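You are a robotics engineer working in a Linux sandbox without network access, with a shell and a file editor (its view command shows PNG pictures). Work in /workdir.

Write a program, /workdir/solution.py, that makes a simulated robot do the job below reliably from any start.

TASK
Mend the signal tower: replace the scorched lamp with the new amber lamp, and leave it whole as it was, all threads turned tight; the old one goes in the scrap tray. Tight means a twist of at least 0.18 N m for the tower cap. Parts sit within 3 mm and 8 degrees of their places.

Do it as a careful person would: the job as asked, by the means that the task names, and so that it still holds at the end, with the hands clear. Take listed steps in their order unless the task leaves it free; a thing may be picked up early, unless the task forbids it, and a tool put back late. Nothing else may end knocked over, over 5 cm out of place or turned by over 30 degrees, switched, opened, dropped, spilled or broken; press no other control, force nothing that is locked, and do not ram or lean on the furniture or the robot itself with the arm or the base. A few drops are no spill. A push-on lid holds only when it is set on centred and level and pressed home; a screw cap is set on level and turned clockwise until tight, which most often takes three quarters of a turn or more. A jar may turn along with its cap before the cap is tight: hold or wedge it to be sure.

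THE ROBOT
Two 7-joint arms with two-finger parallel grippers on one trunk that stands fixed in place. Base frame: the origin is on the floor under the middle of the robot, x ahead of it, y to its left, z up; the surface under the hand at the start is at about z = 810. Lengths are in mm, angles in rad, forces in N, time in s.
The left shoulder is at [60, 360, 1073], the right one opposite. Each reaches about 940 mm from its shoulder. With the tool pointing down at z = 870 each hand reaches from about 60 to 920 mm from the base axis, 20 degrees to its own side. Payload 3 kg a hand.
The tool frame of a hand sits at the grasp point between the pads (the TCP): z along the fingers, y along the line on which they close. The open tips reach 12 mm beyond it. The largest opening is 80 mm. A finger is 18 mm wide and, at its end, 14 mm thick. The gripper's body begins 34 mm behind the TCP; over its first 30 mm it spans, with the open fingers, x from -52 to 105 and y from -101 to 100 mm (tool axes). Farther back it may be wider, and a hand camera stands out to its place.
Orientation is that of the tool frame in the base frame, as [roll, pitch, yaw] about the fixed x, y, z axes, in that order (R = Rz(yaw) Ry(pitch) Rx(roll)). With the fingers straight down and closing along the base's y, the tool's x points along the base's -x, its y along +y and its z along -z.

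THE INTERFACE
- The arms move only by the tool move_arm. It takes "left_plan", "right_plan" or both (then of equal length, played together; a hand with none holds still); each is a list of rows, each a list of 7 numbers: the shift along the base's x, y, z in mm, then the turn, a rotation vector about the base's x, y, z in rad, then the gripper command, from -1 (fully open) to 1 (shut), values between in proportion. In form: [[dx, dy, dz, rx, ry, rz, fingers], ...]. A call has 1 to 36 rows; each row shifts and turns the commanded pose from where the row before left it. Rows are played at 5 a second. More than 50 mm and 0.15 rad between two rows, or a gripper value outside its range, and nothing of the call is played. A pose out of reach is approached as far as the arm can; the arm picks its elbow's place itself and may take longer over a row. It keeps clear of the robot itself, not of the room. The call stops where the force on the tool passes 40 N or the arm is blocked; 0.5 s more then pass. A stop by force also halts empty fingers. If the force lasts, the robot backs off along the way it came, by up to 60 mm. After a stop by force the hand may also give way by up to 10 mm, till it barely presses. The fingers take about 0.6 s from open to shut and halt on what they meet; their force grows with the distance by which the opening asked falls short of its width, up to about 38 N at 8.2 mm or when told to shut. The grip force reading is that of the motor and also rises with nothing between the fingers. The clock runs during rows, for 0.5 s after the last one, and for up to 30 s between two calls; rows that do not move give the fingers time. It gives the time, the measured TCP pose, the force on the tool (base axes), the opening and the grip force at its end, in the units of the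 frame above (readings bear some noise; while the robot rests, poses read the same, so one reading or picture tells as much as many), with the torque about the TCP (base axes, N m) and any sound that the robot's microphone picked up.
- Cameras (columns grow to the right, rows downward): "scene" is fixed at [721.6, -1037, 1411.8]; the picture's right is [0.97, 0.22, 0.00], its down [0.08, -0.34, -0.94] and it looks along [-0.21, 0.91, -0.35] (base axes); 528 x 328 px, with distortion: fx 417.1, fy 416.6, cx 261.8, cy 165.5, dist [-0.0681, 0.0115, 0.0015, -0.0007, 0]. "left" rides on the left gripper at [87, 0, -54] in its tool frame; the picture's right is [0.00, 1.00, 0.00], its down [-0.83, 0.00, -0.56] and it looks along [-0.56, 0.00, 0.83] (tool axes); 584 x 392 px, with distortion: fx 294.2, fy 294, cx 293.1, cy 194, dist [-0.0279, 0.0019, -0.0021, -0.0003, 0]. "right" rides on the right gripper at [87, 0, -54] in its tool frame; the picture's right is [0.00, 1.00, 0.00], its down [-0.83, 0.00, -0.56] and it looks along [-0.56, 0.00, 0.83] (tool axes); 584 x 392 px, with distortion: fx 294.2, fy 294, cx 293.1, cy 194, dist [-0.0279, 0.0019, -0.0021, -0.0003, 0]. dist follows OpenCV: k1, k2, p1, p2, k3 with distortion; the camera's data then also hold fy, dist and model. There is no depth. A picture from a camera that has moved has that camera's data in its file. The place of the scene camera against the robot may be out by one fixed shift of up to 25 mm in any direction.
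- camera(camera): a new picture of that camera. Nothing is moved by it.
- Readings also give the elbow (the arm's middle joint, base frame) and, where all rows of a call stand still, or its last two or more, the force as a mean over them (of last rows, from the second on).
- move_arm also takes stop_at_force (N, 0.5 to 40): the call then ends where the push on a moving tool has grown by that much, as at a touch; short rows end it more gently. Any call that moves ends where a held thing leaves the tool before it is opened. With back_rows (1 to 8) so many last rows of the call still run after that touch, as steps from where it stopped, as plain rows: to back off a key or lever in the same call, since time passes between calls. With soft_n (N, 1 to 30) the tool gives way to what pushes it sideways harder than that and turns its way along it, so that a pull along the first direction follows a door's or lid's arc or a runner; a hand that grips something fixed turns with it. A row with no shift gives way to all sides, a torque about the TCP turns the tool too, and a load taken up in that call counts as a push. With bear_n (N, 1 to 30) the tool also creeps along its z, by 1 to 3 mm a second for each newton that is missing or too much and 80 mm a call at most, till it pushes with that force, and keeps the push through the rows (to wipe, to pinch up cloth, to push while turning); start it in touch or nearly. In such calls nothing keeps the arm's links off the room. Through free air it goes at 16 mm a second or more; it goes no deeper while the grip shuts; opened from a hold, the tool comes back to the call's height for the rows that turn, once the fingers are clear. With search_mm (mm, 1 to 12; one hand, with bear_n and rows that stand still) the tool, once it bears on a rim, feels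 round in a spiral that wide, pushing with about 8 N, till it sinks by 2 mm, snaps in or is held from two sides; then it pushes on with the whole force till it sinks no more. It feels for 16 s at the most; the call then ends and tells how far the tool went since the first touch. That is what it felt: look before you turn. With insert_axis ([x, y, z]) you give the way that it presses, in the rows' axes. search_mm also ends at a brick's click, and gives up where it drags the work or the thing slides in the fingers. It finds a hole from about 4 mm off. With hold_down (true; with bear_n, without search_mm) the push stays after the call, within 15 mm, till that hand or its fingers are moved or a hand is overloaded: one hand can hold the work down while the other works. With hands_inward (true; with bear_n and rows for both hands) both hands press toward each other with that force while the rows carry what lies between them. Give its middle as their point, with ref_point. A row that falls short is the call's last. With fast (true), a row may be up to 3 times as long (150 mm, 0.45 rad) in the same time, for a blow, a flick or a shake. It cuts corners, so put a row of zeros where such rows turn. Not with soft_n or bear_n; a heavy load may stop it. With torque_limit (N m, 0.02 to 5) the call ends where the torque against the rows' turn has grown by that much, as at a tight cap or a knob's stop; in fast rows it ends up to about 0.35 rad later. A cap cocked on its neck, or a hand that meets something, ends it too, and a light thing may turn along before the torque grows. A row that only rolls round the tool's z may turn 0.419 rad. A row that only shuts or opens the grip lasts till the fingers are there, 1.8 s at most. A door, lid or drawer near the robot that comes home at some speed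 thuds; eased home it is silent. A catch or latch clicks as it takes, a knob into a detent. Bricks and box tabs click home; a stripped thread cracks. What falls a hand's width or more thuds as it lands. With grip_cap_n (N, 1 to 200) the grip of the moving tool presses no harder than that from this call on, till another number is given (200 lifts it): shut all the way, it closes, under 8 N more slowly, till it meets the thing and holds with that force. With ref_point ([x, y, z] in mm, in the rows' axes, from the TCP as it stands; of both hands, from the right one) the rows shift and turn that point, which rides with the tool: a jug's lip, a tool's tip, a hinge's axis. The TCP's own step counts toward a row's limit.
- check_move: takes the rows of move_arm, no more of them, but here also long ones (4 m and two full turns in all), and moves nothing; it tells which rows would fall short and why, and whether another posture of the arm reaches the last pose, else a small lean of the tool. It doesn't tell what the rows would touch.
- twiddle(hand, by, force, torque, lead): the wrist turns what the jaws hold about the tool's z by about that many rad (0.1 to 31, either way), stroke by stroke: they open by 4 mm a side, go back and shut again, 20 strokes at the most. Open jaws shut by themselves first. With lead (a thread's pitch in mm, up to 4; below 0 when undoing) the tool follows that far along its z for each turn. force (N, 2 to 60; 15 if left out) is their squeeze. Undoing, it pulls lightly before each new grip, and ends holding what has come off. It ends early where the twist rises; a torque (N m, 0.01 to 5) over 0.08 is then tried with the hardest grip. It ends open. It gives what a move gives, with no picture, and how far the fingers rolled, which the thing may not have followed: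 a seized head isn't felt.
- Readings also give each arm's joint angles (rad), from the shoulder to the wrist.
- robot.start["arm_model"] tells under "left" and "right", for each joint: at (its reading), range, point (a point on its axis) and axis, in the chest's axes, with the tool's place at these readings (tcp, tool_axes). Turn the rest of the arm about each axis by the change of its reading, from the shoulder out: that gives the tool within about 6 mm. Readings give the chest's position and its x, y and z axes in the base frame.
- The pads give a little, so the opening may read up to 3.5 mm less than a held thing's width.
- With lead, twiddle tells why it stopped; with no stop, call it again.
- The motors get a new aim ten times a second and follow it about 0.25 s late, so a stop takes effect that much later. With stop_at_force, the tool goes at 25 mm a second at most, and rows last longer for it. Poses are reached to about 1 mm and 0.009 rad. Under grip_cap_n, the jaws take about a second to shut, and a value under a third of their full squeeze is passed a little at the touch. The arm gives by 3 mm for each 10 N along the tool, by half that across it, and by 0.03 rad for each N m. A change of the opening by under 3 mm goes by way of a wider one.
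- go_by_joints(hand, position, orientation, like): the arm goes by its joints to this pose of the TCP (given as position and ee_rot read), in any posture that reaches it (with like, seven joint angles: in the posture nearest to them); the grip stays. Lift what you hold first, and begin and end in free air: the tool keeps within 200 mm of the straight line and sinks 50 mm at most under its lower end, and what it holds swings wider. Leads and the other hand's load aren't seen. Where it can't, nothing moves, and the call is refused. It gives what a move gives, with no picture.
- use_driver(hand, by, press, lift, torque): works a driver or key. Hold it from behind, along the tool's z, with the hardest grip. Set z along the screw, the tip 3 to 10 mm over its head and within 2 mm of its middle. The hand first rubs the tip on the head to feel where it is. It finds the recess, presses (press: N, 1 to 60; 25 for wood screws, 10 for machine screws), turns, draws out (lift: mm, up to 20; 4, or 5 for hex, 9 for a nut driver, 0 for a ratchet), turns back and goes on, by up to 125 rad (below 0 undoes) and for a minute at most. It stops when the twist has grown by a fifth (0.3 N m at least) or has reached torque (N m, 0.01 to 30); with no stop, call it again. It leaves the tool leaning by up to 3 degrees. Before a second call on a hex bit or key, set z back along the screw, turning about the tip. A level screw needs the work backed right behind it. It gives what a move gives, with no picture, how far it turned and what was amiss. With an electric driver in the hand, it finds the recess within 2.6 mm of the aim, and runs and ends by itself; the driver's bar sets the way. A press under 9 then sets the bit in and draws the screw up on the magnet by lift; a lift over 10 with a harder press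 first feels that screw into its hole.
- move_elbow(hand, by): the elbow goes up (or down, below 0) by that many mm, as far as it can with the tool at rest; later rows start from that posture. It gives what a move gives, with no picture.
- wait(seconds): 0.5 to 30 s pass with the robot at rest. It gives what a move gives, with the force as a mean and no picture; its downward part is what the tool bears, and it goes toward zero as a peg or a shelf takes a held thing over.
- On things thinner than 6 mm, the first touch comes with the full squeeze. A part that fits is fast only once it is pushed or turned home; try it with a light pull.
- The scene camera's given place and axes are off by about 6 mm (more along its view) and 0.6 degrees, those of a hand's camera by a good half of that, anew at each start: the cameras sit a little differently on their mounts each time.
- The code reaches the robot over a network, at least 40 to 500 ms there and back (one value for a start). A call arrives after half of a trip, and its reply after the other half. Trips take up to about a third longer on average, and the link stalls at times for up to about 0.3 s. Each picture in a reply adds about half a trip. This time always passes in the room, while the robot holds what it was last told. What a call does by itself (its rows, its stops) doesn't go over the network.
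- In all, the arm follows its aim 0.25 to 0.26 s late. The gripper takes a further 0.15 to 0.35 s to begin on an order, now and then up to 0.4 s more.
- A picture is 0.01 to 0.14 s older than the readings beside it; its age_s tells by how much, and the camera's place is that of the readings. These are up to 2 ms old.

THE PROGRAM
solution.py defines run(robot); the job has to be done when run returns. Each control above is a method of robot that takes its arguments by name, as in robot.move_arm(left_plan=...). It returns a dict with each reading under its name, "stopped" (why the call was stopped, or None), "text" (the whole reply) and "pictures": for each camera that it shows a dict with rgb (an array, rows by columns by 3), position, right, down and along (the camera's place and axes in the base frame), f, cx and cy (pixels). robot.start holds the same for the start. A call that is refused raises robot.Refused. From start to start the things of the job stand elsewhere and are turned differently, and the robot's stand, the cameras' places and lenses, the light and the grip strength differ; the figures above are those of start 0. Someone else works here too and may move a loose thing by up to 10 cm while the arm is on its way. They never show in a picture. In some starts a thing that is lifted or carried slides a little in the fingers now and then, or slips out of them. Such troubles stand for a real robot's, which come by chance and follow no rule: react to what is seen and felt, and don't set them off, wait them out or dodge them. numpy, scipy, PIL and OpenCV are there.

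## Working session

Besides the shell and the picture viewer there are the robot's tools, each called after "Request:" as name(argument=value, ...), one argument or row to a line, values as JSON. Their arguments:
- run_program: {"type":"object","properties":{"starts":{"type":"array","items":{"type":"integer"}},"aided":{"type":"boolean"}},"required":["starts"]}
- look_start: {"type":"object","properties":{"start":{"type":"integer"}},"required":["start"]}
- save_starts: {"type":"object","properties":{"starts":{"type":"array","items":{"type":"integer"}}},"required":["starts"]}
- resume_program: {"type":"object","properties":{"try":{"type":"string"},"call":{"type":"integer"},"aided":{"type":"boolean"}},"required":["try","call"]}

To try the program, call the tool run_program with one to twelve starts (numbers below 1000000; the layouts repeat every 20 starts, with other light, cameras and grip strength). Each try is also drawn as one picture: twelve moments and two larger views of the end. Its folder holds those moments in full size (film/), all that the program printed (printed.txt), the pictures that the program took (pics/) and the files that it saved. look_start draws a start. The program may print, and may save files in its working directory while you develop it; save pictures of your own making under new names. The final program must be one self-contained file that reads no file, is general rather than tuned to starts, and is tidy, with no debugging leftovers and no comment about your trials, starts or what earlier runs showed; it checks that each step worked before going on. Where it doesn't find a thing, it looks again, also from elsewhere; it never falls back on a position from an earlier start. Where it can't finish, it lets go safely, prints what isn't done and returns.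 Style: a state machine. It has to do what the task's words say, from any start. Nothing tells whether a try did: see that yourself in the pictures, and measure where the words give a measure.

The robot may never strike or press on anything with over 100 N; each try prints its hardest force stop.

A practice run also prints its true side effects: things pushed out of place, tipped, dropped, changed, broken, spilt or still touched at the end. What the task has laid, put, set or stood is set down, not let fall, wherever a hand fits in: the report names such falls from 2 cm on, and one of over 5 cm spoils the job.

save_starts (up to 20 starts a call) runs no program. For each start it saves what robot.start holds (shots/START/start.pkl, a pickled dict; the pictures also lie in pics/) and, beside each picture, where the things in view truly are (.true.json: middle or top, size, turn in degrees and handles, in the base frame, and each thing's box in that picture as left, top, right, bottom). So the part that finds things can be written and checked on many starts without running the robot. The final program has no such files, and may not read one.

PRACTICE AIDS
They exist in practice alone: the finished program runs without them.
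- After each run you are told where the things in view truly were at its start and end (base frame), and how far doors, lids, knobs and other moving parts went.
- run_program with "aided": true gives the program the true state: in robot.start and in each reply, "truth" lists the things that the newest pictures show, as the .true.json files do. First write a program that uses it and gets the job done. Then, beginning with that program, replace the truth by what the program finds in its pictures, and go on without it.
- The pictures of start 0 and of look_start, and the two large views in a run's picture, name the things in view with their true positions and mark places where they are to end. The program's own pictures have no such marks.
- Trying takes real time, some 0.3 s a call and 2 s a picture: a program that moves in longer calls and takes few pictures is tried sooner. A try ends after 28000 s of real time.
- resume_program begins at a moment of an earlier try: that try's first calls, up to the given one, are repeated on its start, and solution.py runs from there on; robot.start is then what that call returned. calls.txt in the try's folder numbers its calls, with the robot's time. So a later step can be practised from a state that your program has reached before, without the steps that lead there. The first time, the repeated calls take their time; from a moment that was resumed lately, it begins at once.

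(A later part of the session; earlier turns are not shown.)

View /workdir/dev/m_scene0.png

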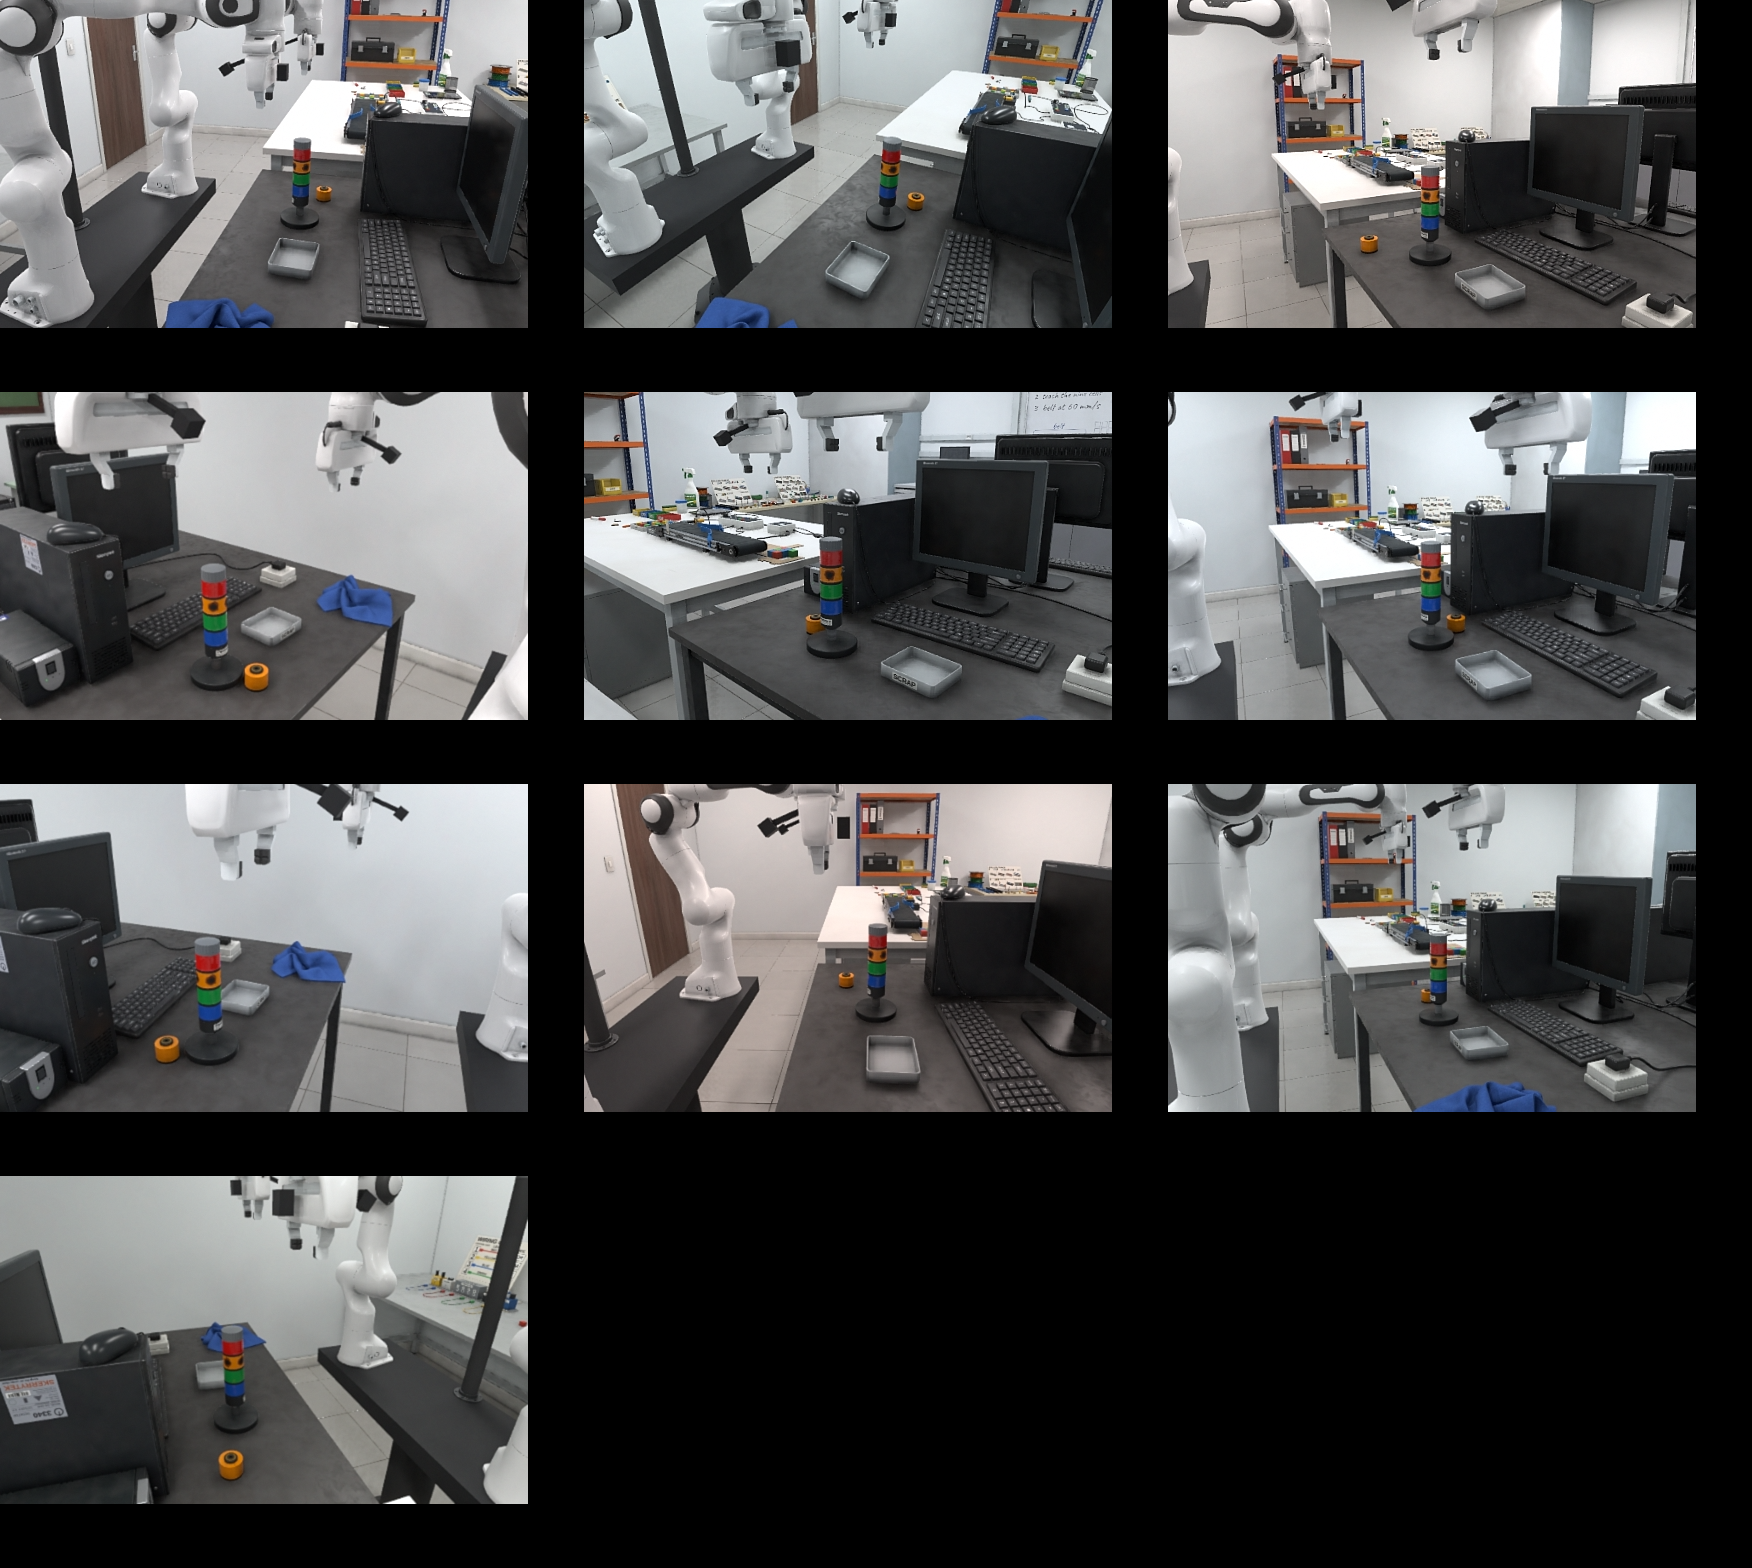

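View /workdir/dev/m_left0.png

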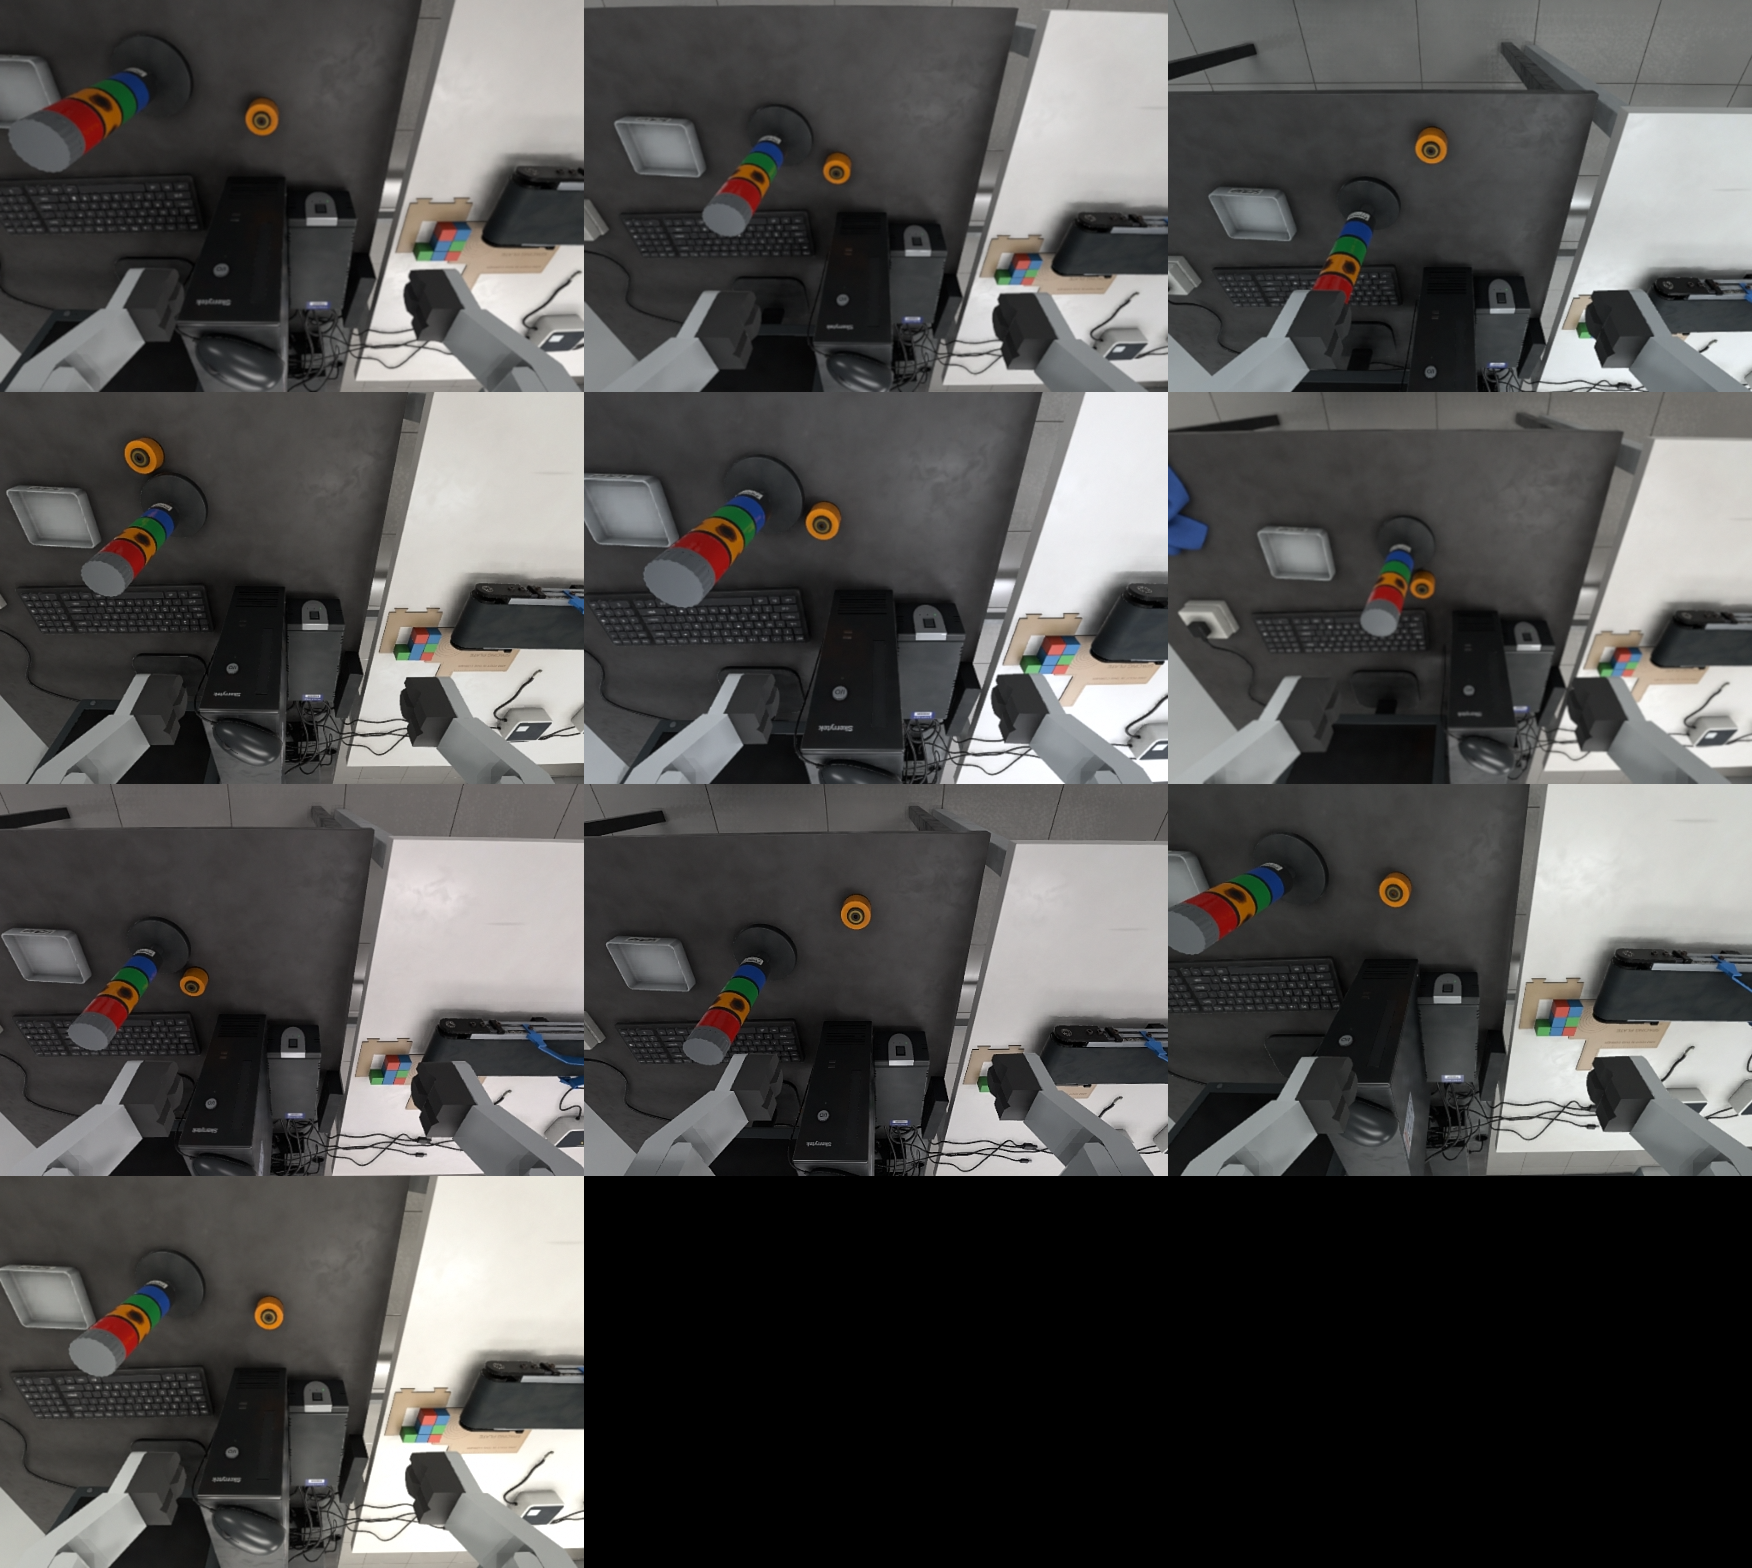

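View /workdir/dev/m_right0.png

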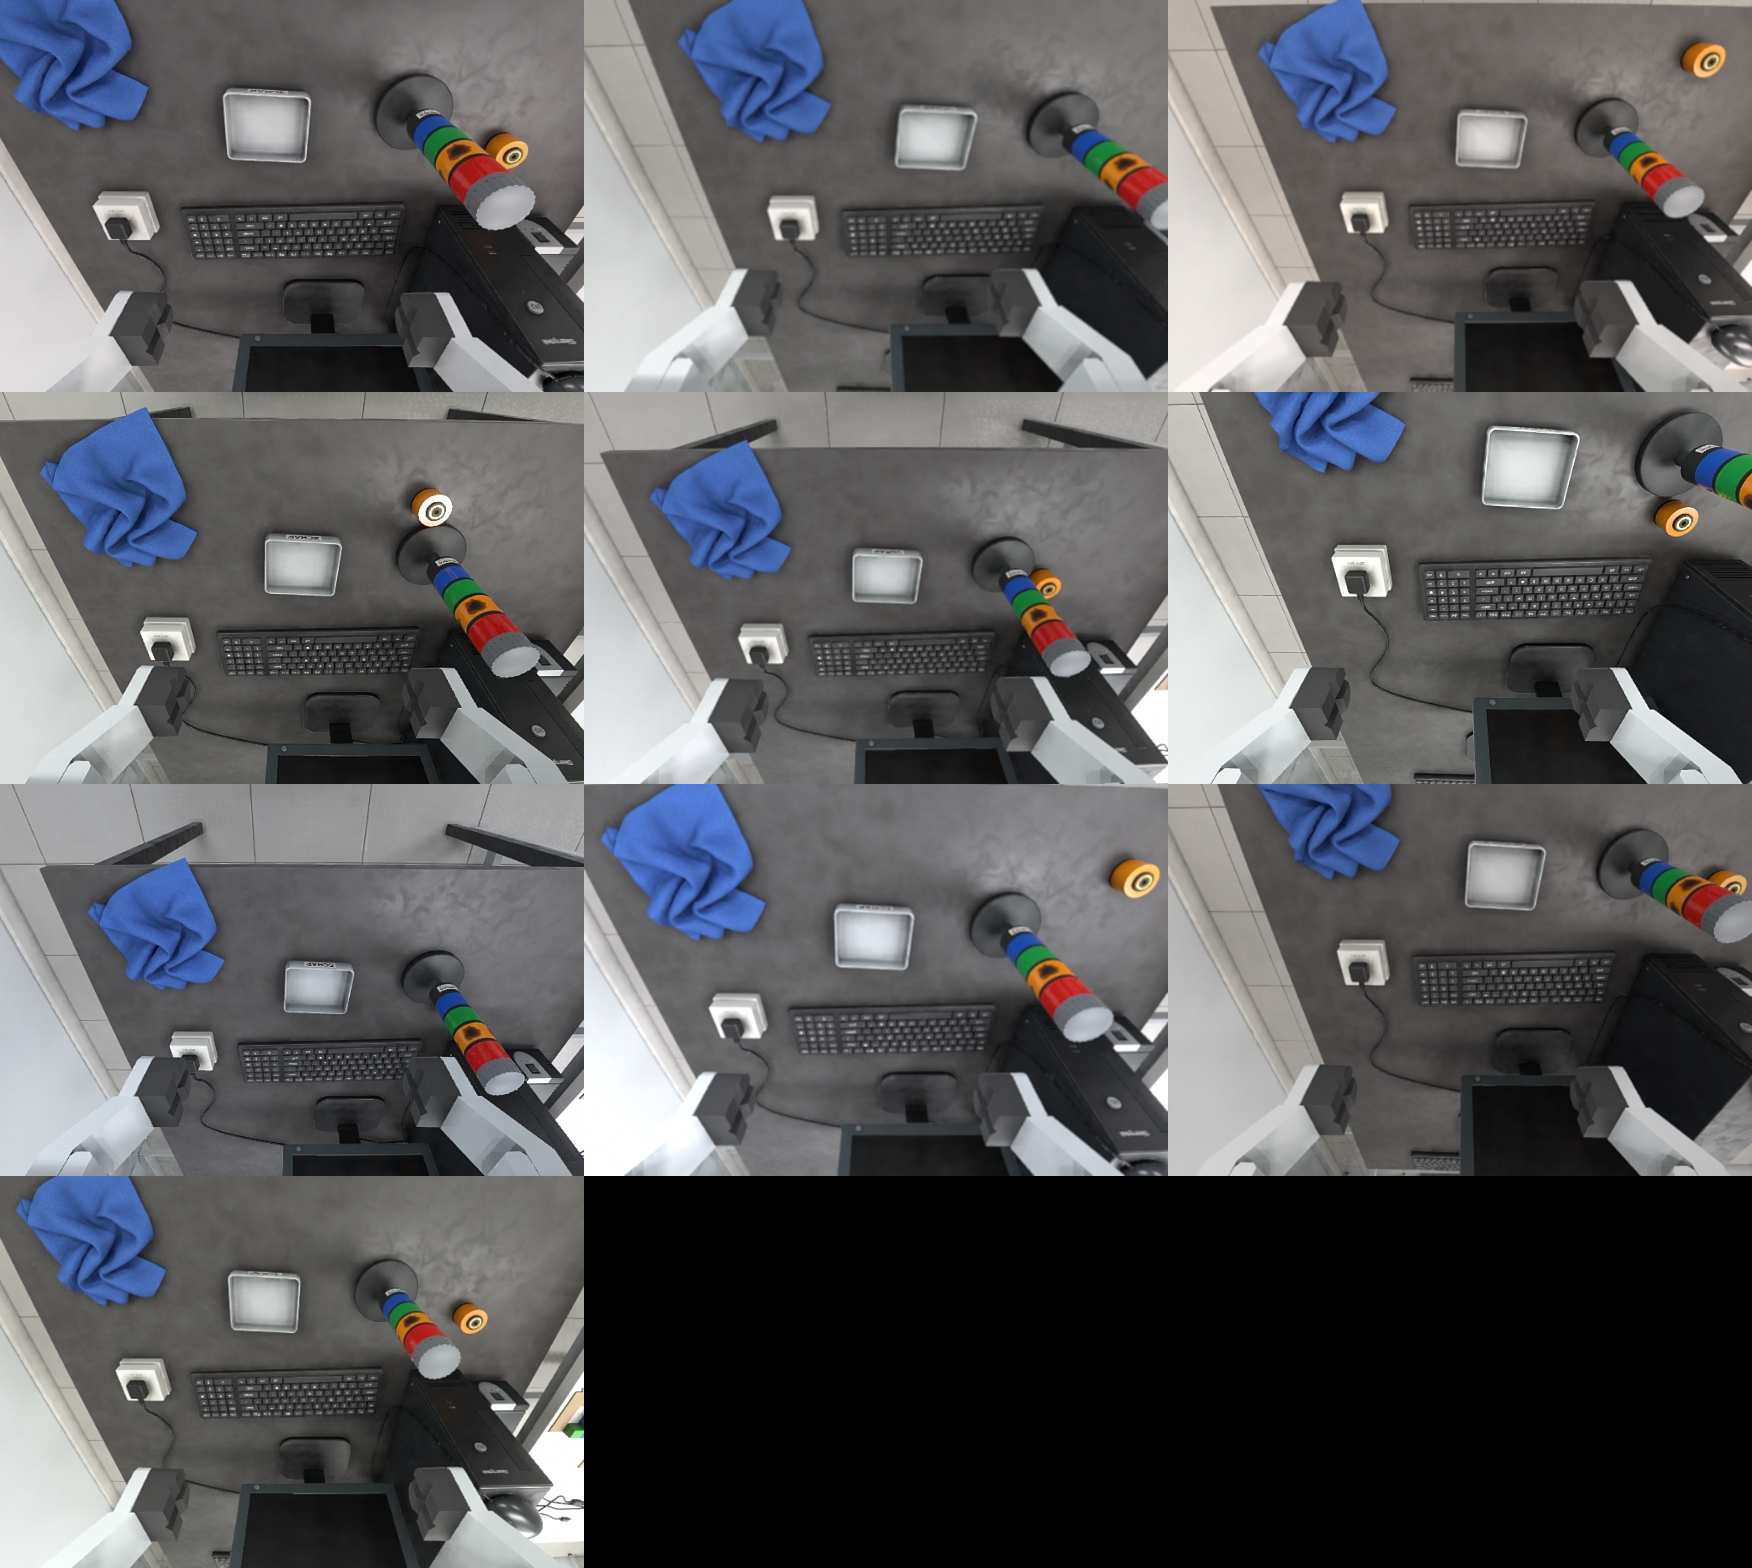

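```bash
cd /workdir; cat > dev/crop.py <<'E'
import json,sys
from PIL import Image
tiles=[]
for s,c in [(0,'left'),(4,'left'),(3,'right'),(5,'right'),(3,'scene'),(6,'scene'),(9,'scene'),(11,'scene')]:
    T={t['name']:t for t in json.load(open(f'shots/{s}/pics/000_{c}.true.json'))['things'] if 'box' in t}
    b=T['amber lamp']['box']; cx,cy=(b[0]+b[2])//2,(b[1]+b[3])//2
    tiles.append(Image.open(f'shots/{s}/pics/000_{c}.png').crop((cx-28,cy-28,cx+28,cy+28)).resize((392,392),Image.BICUBIC))
M=Image.new('RGB',(392*4,392*2+600))
for i,t in enumerate(tiles): M.paste(t,((i%4)*392,(i//4)*392))
for i,s in enumerate([3,6,11,14]):
    T={t['name']:t for t in json.load(open(f'shots/{s}/pics/000_scene.true.json'))['things'] if 'box' in t}
    b=T['green lamp']['box']; cx,cy=(b[0]+b[2])//2,(b[1]+b[3])//2
    M.paste(Image.open(f'shots/{s}/pics/000_scene.png').crop((cx-49,cy-72,cx+49,cy+78)).resize((392,600),Image.BICUBIC),(i*392,784))
M.save('dev/crop.png')
E
python3 dev/crop.py
```

```text
(no output)
```

View /workdir/dev/crop.png

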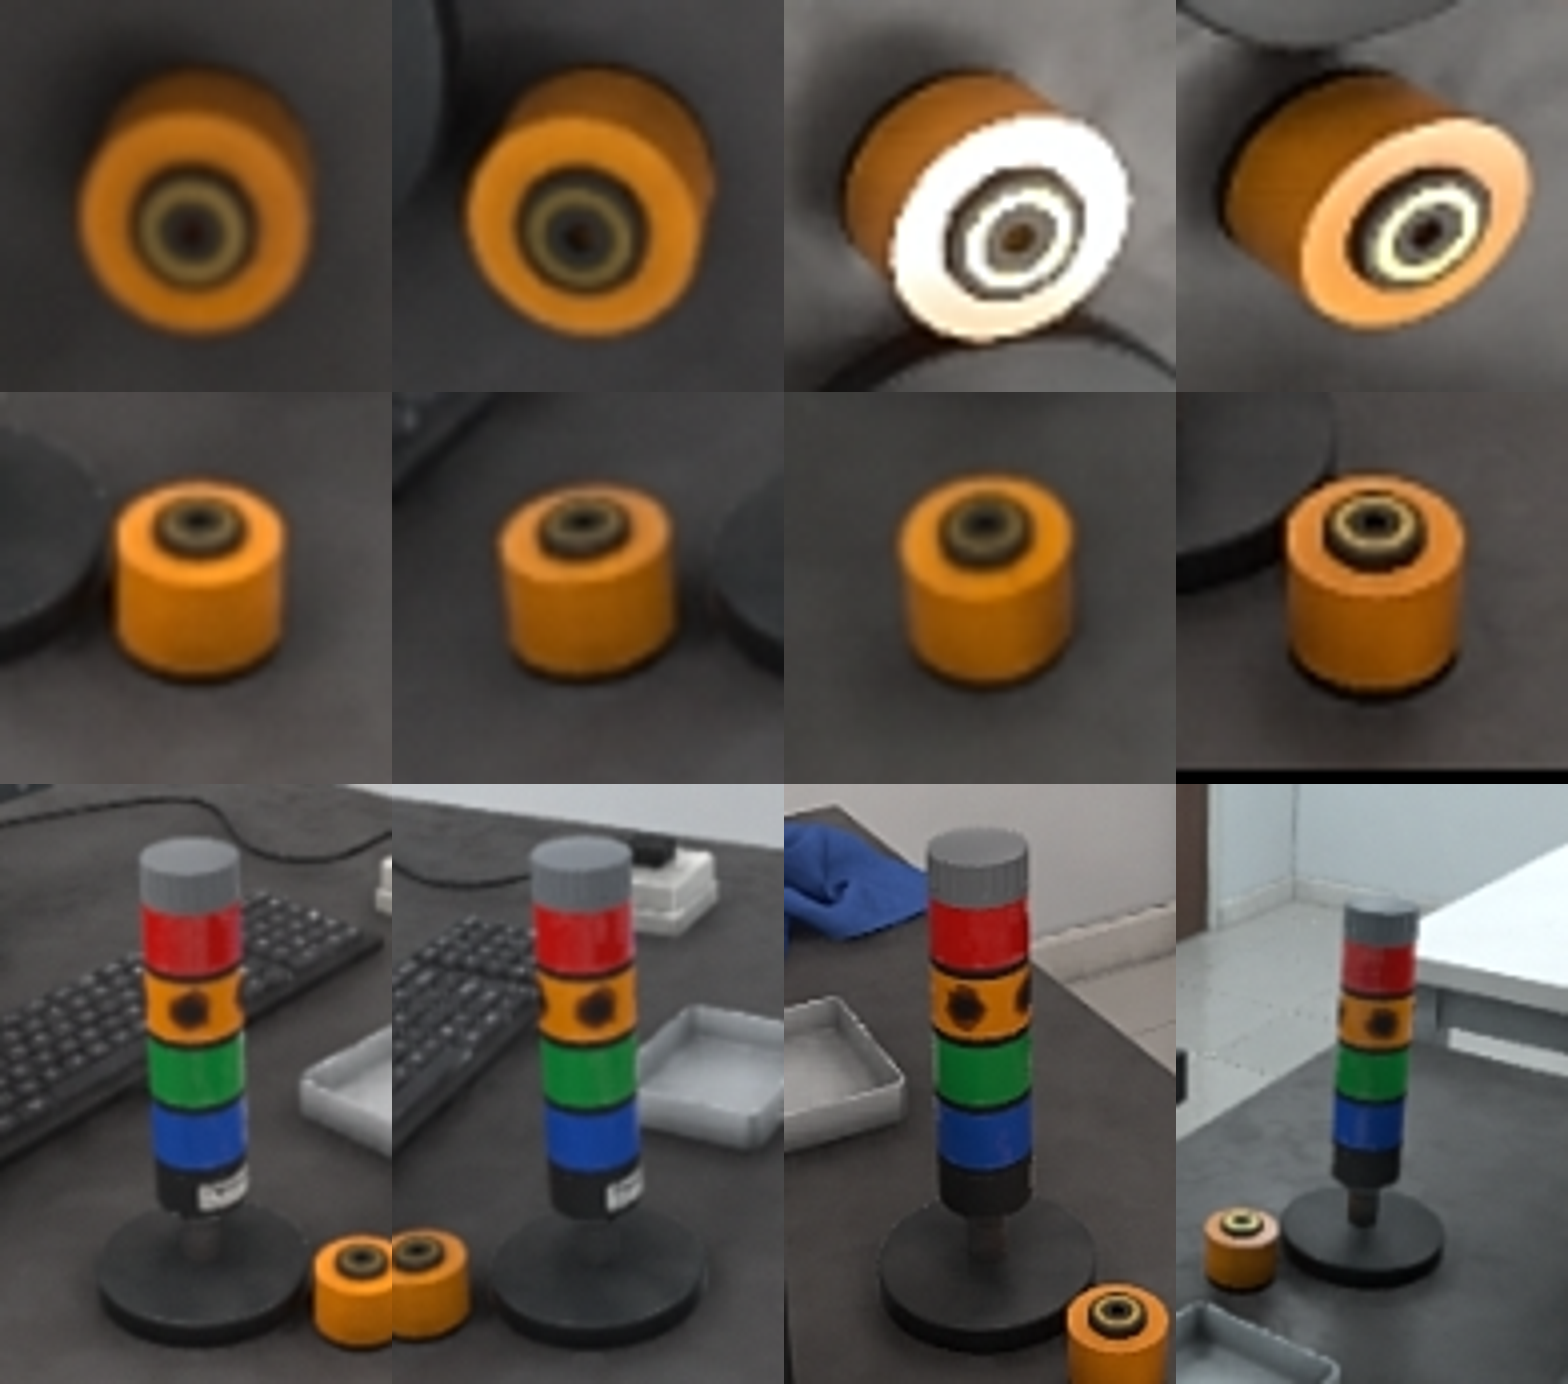

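```bash
cd /workdir; cat > dev/lib0.py <<'E'
import numpy as np, time, os, sys, pickle
from scipy.spatial.transform import Rotation as Rot
def Rm(rpy): return Rot.from_euler('xyz',rpy).as_matrix()
def rv(v): return Rot.from_rotvec(v).as_matrix()
DOWN=np.diag([-1.,1.,-1.])
def tool(az,tilt,roll=0.):
    """az: heading (deg) the tool leans toward; tilt from straight down; roll 0: camera below/behind, 180: camera above"""
    return rv([0,0,np.radians(az)])@rv([0,-np.radians(tilt),0])@DOWN@rv([0,0,np.radians(roll)])
class B:
    def __init__(s,robot):
        s.r=robot; s.s=robot.start; s.g={h:(-1 if s.s[h+'_width']>78 else 1) for h in('left','right')}
    def pos(s,h): return np.array(s.s[h+'_position'],float)
    def rot(s,h): return Rm(s.s[h+'_ee_rot'])
    def call(s,name,**k):
        t=time.time()
        o=getattr(s.r,name)(**k)
        if 'left_position' in o: s.s=o
        return o
    def rows(s,h,p,R,step=45,ang=0.14):
        d=np.array(p,float)-s.pos(h); w=Rot.from_matrix(R@s.rot(h).T).as_rotvec()
        n=int(max(1,np.ceil(np.linalg.norm(d)/step),np.ceil(np.linalg.norm(w)/ang)))
        return [[*map(float,d/n),*map(float,w/n),s.g[h]] for _ in range(n)]
    def go(s,h,p,R=None,step=45,**k):
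        R=s.rot(h) if R is None else R
        rows=s.rows(h,p,R,step)
        for i in range(0,len(rows),36):
            o=s.call('move_arm',**{h+'_plan':rows[i:i+36]},**k)
            if o['stopped']: break
        s.show(h,'go',p); return o
    def show(s,h,tag,p=None):
        o=s.s
        print(f"{tag} {h} t={o['t']} pos={o[h+'_position']} err={None if p is None else np.round(s.pos(h)-p,1)} F={o[h+'_contact_force']} M={o[h+'_moment']} w={o[h+'_width']} gf={o[h+'_finger_force']} q={o[h+'_joint angles']} stop={o['stopped']}")
    def grip(s,h,g,**k):
        s.g[h]=g; o=s.call('move_arm',**{h+'_plan':[[0,0,0,0,0,0,g]]},**k); s.show(h,'grip'); return o
    def joints(s,h,p,R,like=None):
        k={} if like is None else {'like':list(map(float,like))}
        o=s.call('go_by_joints',hand=h,position=list(map(float,p)),orientation=list(map(float,Rot.from_matrix(R).as_euler('xyz'))),**k); s.show(h,'joints',p); return o
    def cam(s,c):
        o=s.call('camera',camera=c); return o
    def truth(s,o=None,names=('lamp','tower','tray')):
        o=o or s.s
        for t in o.get('truth',[]):
            if any(n in t['name'] for n in names): print('   T',{k:v for k,v in t.items() if k not in('box','size')})
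E
cat > dev/e1.py <<'E'
def run(robot):
    b=B(robot)
    print(os.getcwd(), sys.version, [m for m in dir(robot) if not m.startswith('_')])
    print(robot.start.keys()); print(robot.start.get('truth'))
    t=time.time()
    o=b.go('left',[480,200,1230],tool(0,0))
    print(time.time()-t,o.keys(),list(o.get('pictures',{}).keys())); print(o['text'])
    t=time.time()
    o=b.cam('left'); print(time.time()-t,o.keys()); print(o['text'])
    o=b.call('check_move',right_plan=[[0,0,-100,0,0,0,-1]]); print(o)
    # right camera looks level toward +y at the left hand
    o=b.go('right',[480,-130,1300],tool(0,0))
    o=b.go('right',[480,-130,1300],tool(90,56))
    b.cam('right'); b.cam('scene')
    b.go('left',[480,200,1230],tool(90,0)); b.cam('right')
    b.go('left',[480,200,1230],tool(0,0))
    b.go('left',[480,200,1230],tool(-90,0)); b.cam('right')
E
cat dev/lib0.py dev/e1.py > solution.py
```

```text
(no output)
```

Request:
run_program(
  starts=[0],
  aided=true,
)

```text
start 0: the program ran to its end; ended at 15 s after 12 calls; force stops 0; side effects: none; picture: runs/002_start0/film.png
truly, at the start (base frame, mm): blue lamp middle [580.0, 80.0, 916.0], turned -90.0 degrees; green lamp middle [580.0, 80.0, 954.0], turned -90.0 degrees; amber lamp middle [638.0, 248.0, 831.0], turned -41.0 degrees; red lamp middle [580.0, 80.0, 1030.0], turned -90.0 degrees; tower cap middle [580.0, 80.0, 1059.0], turned -90.0 degrees; scorched lamp middle [580.0, 80.0, 992.0], turned -90.0 degrees; scrap tray top [600.0, -150.0, 814.0], turned -93.0 degrees; near mouse wheel middle [800.0, 214.0, 1142.0], turned to 0.0 degrees (shut 0.0, open 360.0); near mouse middle [818.0, 237.0, 1137.0], turned -128.0 degrees; near computer button middle [758.0, 208.0,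 1048.0], slid to -0.0 (shut 0.0, open 2.0); scrap tray middle [600.0, -150.0, 825.0], turned -93.0 degrees; stabiliser button middle [789.0, 346.0, 879.0], slid to -0.0 (shut 0.0, open 2.0); signal tower base middle [580.0, 80.0, 937.0], turned -90.0 degrees
truly, at the end (base frame, mm): blue lamp middle [580.0, 80.0, 916.0], turned -90.0 degrees; green lamp middle [580.0, 80.0, 954.0], turned -90.0 degrees; amber lamp middle [638.0, 248.0, 831.0], turned -41.0 degrees; red lamp middle [580.0, 80.0, 1030.0], turned -90.0 degrees; tower cap middle [580.0, 80.0, 1059.0], turned -90.0 degrees; scorched lamp middle [580.0, 80.0, 992.0], turned -90.0 degrees; scrap tray top [600.0, -150.0, 814.0], turned -93.0 degrees; near mouse wheel middle [800.0, 214.0, 1142.0], turned to 0.0 degrees (shut 0.0, open 360.0); near computer button middle [758.0, 208.0, 1048.0], slid to -0.0 (shut 0.0, open 2.0); near mouse middle [818.0, 237.0, 1137.0], turned -128.0 degrees; signal tower base middle [580.0, 80.0, 937.0], turned -90.0 degrees
truly, parts that move: near mouse wheel turns from 0 (shut) to 360 (open) degrees: 0 at the start, 0 to 0 on the way, 0 at the end; near computer button slides from 0 (shut) to 2 (open) mm: -0 at the start, -0 to -0 on the way, -0 at the end; stabiliser button slides from 0 (shut) to 2 (open) mm: -0 at the start, -0 to -0 on the way, -0 at the end
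: '', 'truth': [{'name': 'blue lamp', 'centre': [580.0, 80.0, 916.0], 'size': [50.0, 50.0, 43.0], 'yaw': -90.0, 'tilt': 0, 'foot_top_z': [895.0, 938.0]}, {'name': 'green lamp', 'centre': [580.0, 80.0, 954.0], 'size': [50.0, 50.0, 43.0], 'yaw': -90.0, 'tilt': 0, 'foot_top_z': [933.0, 976.0]}, {'name': 'amber lamp', 'centre': [638.0, 248.0, 831.0], 'size': [50.0, 50.0, 43.0], 'yaw': -41.0, 'tilt': 0, 'foot_top_z': [810.0, 853.0]}, {'name': 'red lamp', 'centre': [580.0, 80.0, 1030.0], 'size': [50.0, 50.0, 43.0], 'yaw': -90.0, 'tilt': 0, 'foot_top_z': [1009.0, 1052.0]}, {'name': 'tower cap', 'centre': [580.0, 80.0, 1059.0], 'size': [50.0, 50.0, 24.0], 'yaw': -90.0, 'tilt': 0, 'foot_top_z': [1047.0, 1071.0]}, {'name': 'scorched lamp', 'centre': [580.0, 80.0, 992.0], 'size': [50.0, 50.0, 43.0], 'yaw': -90.0, 'tilt': 0, 'foot_top_z': [971.0, 1014.0]}, {'name': 'scrap tray', 'top': [600.0, -150.0, 814.0], 'size': [120.0, 100.0], 'yaw': -93.0}, {'name': 'near computer button', 'centre': [758.0, 208.0, 1048.0], 'handles': [[756.0, 208.0, 1048.0]], 'moves': 'slides', 'axis': [1.0, 0.0, 0.0], 'now': -0.0, 'shut_open': [0.0, 2.0]}, {'name': 'near mouse', 'centre': [818.0, 237.0, 1137.0], 'size': [110.0, 61.0, 39.0], 'yaw': -128.0, 'tilt': 0, 'foot_top_z': [1118.0, 1156.0]}, {'name': 'scrap tray', 'centre': [600.0, -150.0, 825.0], 'size': [130.0, 110.0, 30.0], 'yaw': -93.0, 'tilt': 0, 'foot_top_z': [810.0, 840.0]}, {'name': 'signal tower base', 'centre': [580.0, 80.0, 937.0], 'size': [120.0, 120.0, 253.0], 'yaw': -90.0, 'tilt': 0, 'foot_top_z': [810.0, 1063.0]}], 'pictures': {}}
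go right t=2.3 pos=[479.5, -129.7, 1299.6] err=[-0.5  0.3 -0.4] F=[-0.2, 0.2, 0.1] M=[0.02, 0.02, -0.02] w=80.0 gf=0.1 q=[0.398, -0.22, 0.089, 1.724, 0.019, 1.634, 0.487] stop=None
go right t=5.5 pos=[479.7, -129.2, 1300.5] err=[-0.3  0.8  0.5] F=[-0.4, -0.9, -0.8] M=[0.01, -0.01, -0.01] w=80.0 gf=0.0 q=[0.859, -0.513, -0.511, 2.178, 0.735, 1.127, -1.447] stop=None
go left t=8.7 pos=[479.9, 199.4, 1229.9] err=[-0.1 -0.6 -0.1] F=[0.5, 0.3, 1.1] M=[-0.03, 0.0, -0.03] w=80.2 gf=0.0 q=[-0.084, -0.372, 0.368, 2.025, 0.129, 1.47, 1.819] stop=None
go left t=11.7 pos=[479.8, 199.0, 1229.8] err=[-0.2 -1.  -0.2] F=[0.1, -0.6, 0.1] M=[0.0, -0.03, 0.0] w=80.2 gf=0.1 q=[0.15, -0.351, 0.178, 2.026, 0.061, 1.461, 0.311] stop=None
go left t=14.7 pos=[479.5, 200.2, 1230.2] err=[-0.5  0.2  0.2] F=[0.3, -0.7, 0.2] M=[-0.01, 0.0, 0.04] w=80.2 gf=0.1 q=[0.367, -0.346, -0.002, 2.028, -0.002, 1.463, -1.206] stop=None
```

```bash
cd /workdir; ls -R runs/002_start0; cat runs/002_start0/calls.txt | cut -c1-200; cut -c1-700 runs/002_start0/printed.txt | head -70
```

```text
runs/002_start0:
calls.txt
film
film.png
pics
printed.txt
solution.py

runs/002_start0/film:
00_0s.png
01_0s.png
02_6s.png
03_6s.png
04_6s.png
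05_6s.png
06_6s.png
07_12s.png
08_12s.png
09_12s.png
10_15s.png
11_15s.png

runs/002_start0/pics:
000_left.json
000_left.png
000_right.json
000_right.png
000_scene.json
000_scene.png
002_left.json
002_left.png
007_right.json
007_right.png
008_scene.json
008_scene.png
010_right.json
010_right.png
014_right.json
014_right.png
1 1.2 s move_arm
2 1.2 s camera
3 1.4 s check_move
4 2.3 s move_arm
5 5.5 s move_arm
6 5.5 s camera
7 5.7 s camera
8 8.7 s move_arm
9 8.7 s camera
10 11.7 s move_arm
11 14.7 s move_arm
12 14.8 s camera
/workdir/runs/002_start0 3.13.15 (main, Aug  5 2026, 12:25:43) [GCC 15.3.0] ['Refused', 'start']
dict_keys(['stopped', 'text', 't', 'left_position', 'left_ee_rot', 'left_contact_force', 'left_moment', 'left_width', 'left_finger_force', 'left_joint angles', 'left_elbow', 'right_position', 'right_ee_rot', 'right_contact_force', 'right_moment', 'right_width', 'right_finger_force', 'right_joint angles', 'right_elbow', 'chest position', 'chest axes', 'truth', 'pictures', 'arm_model'])
[{'name': 'blue lamp', 'centre': [580.0, 80.0, 916.0], 'size': [50.0, 50.0, 43.0], 'yaw': -90.0, 'tilt': 0, 'foot_top_z': [895.0, 938.0]}, {'name': 'green lamp', 'centre': [580.0, 80.0, 954.0], 'size': [50.0, 50.0, 43.0], 'yaw': -90.0, 'tilt': 0, 'foot_top_z': [933.0, 976.0]}, {'name': 'amber lamp', 'centre': [638.0, 248.0, 831.0], 'size': [50.0, 50.0, 43.0], 'yaw': -41.0, 'tilt': 0, 'foot_top_z': [810.0, 853.0]}, {'name': 'red lamp', 'centre': [580.0, 80.0, 1030.0], 'size': [50.0, 50.0, 43.0], 'yaw': -90.0, 'tilt': 0, 'foot_top_z': [1009.0, 1052.0]}, {'name': 'tower cap', 'centre': [580.0, 80.0, 1059.0], 'size': [50.0, 50.0, 24.0], 'yaw': -90.0, 'tilt': 0, 'foot_top_z': [1047.0, 1071.0]}, {
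go left t=1.2 pos=[480.2, 201.6, 1229.8] err=[ 0.2  1.6 -0.2] F=[0.2, 0.1, 0.4] M=[-0.01, 0.03, -0.02] w=80.2 gf=0.0 q=[0.148, -0.354, 0.178, 2.032, 0.059, 1.459, 0.309] stop=None
0.6313736438751221 dict_keys(['stopped', 'text', 't', 'left_position', 'left_ee_rot', 'left_contact_force', 'left_moment', 'left_width', 'left_finger_force', 'left_joint angles', 'left_elbow', 'right_position', 'right_ee_rot', 'right_contact_force', 'right_moment', 'right_width', 'right_finger_force', 'right_joint angles', 'right_elbow', "left joints allow a turn about the tool's z of", 'chest position', 'chest axes', 'truth', 'pictures']) []
t: 1.2
left_position: [480.2, 201.6, 1229.8]
left_ee_rot: [3.14, 0.002, 3.142]
left_contact_force: [0.2, 0.1, 0.4]
left_moment: [-0.01, 0.03, -0.02]
left_width: 80.2
left_finger_force: 0.0
left_joint angles: [0.148, -0.354, 0.178, 2.032, 0.059, 1.459, 0.309]
left_elbow: [23.1, 352.4, 1398.7]
right_position: [513.5, -111.3, 1223.5]
right_ee_rot: [-3.141, 0.0, 3.141]
right_contact_force: [0.2, -0.1, 0.3]
right_moment: [-0.03, 0.0, 0.0]
right_width: 80.0
right_finger_force: 0.1
right_joint angles: [0.405, -0.141, 0.089, 1.838, 0.012, 1.445, 0.492]
right_elbow: [89.7, -337.2, 1396.3]
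left joints allow a turn about the tool's z of: [4.189, -1.92]
chest position: [0.3, 0.2, 1073.0]
chest axes: [[1.0, 0.0, -0.0002], [0.0, 1.0, -0.0001], [0.0002, 0.0001, 1.0]]
1.0701320171356201 dict_keys(['stopped', 'text', 'taken', 'truth', 'pictures'])
taken
{'stopped': None, 'text': 'every row is in reach', 'every row is in reach': '', 'truth': [{'name': 'blue lamp', 'centre': [580.0, 80.0, 916.0], 'size': [50.0, 50.0, 43.0], 'yaw': -90.0, 'tilt': 0, 'foot_top_z': [895.0, 938.0]}, {'name': 'green lamp', 'centre': [580.0, 80.0, 954.0], 'size': [50.0, 50.0, 43.0], 'yaw': -90.0, 'tilt': 0, 'foot_top_z': [933.0, 976.0]}, {'name': 'amber lamp', 'centre': [638.0, 248.0, 831.0], 'size': [50.0, 50.0, 43.0], 'yaw': -41.0, 'tilt': 0, 'foot_top_z': [810.0, 853.0]}, {'name': 'red lamp', 'centre': [580.0, 80.0, 1030.0], 'size': [50.0, 50.0, 43.0], 'yaw': -90.0, 'tilt': 0, 'foot_top_z': [1009.0, 1052.0]}, {'name': 'tower cap', 'centre': [580.0, 80.0, 1059.0]
go right t=2.3 pos=[479.5, -129.7, 1299.6] err=[-0.5  0.3 -0.4] F=[-0.2, 0.2, 0.1] M=[0.02, 0.02, -0.02] w=80.0 gf=0.1 q=[0.398, -0.22, 0.089, 1.724, 0.019, 1.634, 0.487] stop=None
go right t=5.5 pos=[479.7, -129.2, 1300.5] err=[-0.3  0.8  0.5] F=[-0.4, -0.9, -0.8] M=[0.01, -0.01, -0.01] w=80.0 gf=0.0 q=[0.859, -0.513, -0.511, 2.178, 0.735, 1.127, -1.447] stop=None
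go left t=8.7 pos=[479.9, 199.4, 1229.9] err=[-0.1 -0.6 -0.1] F=[0.5, 0.3, 1.1] M=[-0.03, 0.0, -0.03] w=80.2 gf=0.0 q=[-0.084, -0.372, 0.368, 2.025, 0.129, 1.47, 1.819] stop=None
go left t=11.7 pos=[479.8, 199.0, 1229.8] err=[-0.2 -1.  -0.2] F=[0.1, -0.6, 0.1] M=[0.0, -0.03, 0.0] w=80.2 gf=0.1 q=[0.15, -0.351, 0.178, 2.026, 0.061, 1.461, 0.311] stop=None
go left t=14.7 pos=[479.5, 200.2, 1230.2] err=[-0.5  0.2  0.2] F=[0.3, -0.7, 0.2] M=[-0.01, 0.0, 0.04] w=80.2 gf=0.1 q=[0.367, -0.346, -0.002, 2.028, -0.002, 1.463, -1.206] stop=None
```

```bash
cd /workdir; cat > dev/mont.py <<'E'
import sys
from PIL import Image, ImageDraw
out=sys.argv[1]; cols=int(sys.argv[2]); sc=float(sys.argv[3]); fs=sys.argv[4:]
W,H=int(584*sc),int(392*sc)
M=Image.new('RGB',(W*cols,H*((len(fs)+cols-1)//cols)))
for i,f in enumerate(fs):
    im=Image.open(f).convert('RGB'); k=min(W/im.width,H/im.height); im=im.resize((int(im.width*k),int(im.height*k)),Image.BICUBIC)
    ImageDraw.Draw(im).text((3,3),'/'.join(f.split('/')[-3:]).replace('pics/',''),fill=(255,255,0))
    M.paste(im,((i%cols)*W,(i//cols)*H))
M.save(out)
E
python3 dev/mont.py dev/m.png 2 1.3 runs/002_start0/pics/{007_right,010_right,014_right,008_scene}.png
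```

```text
(no output)
```

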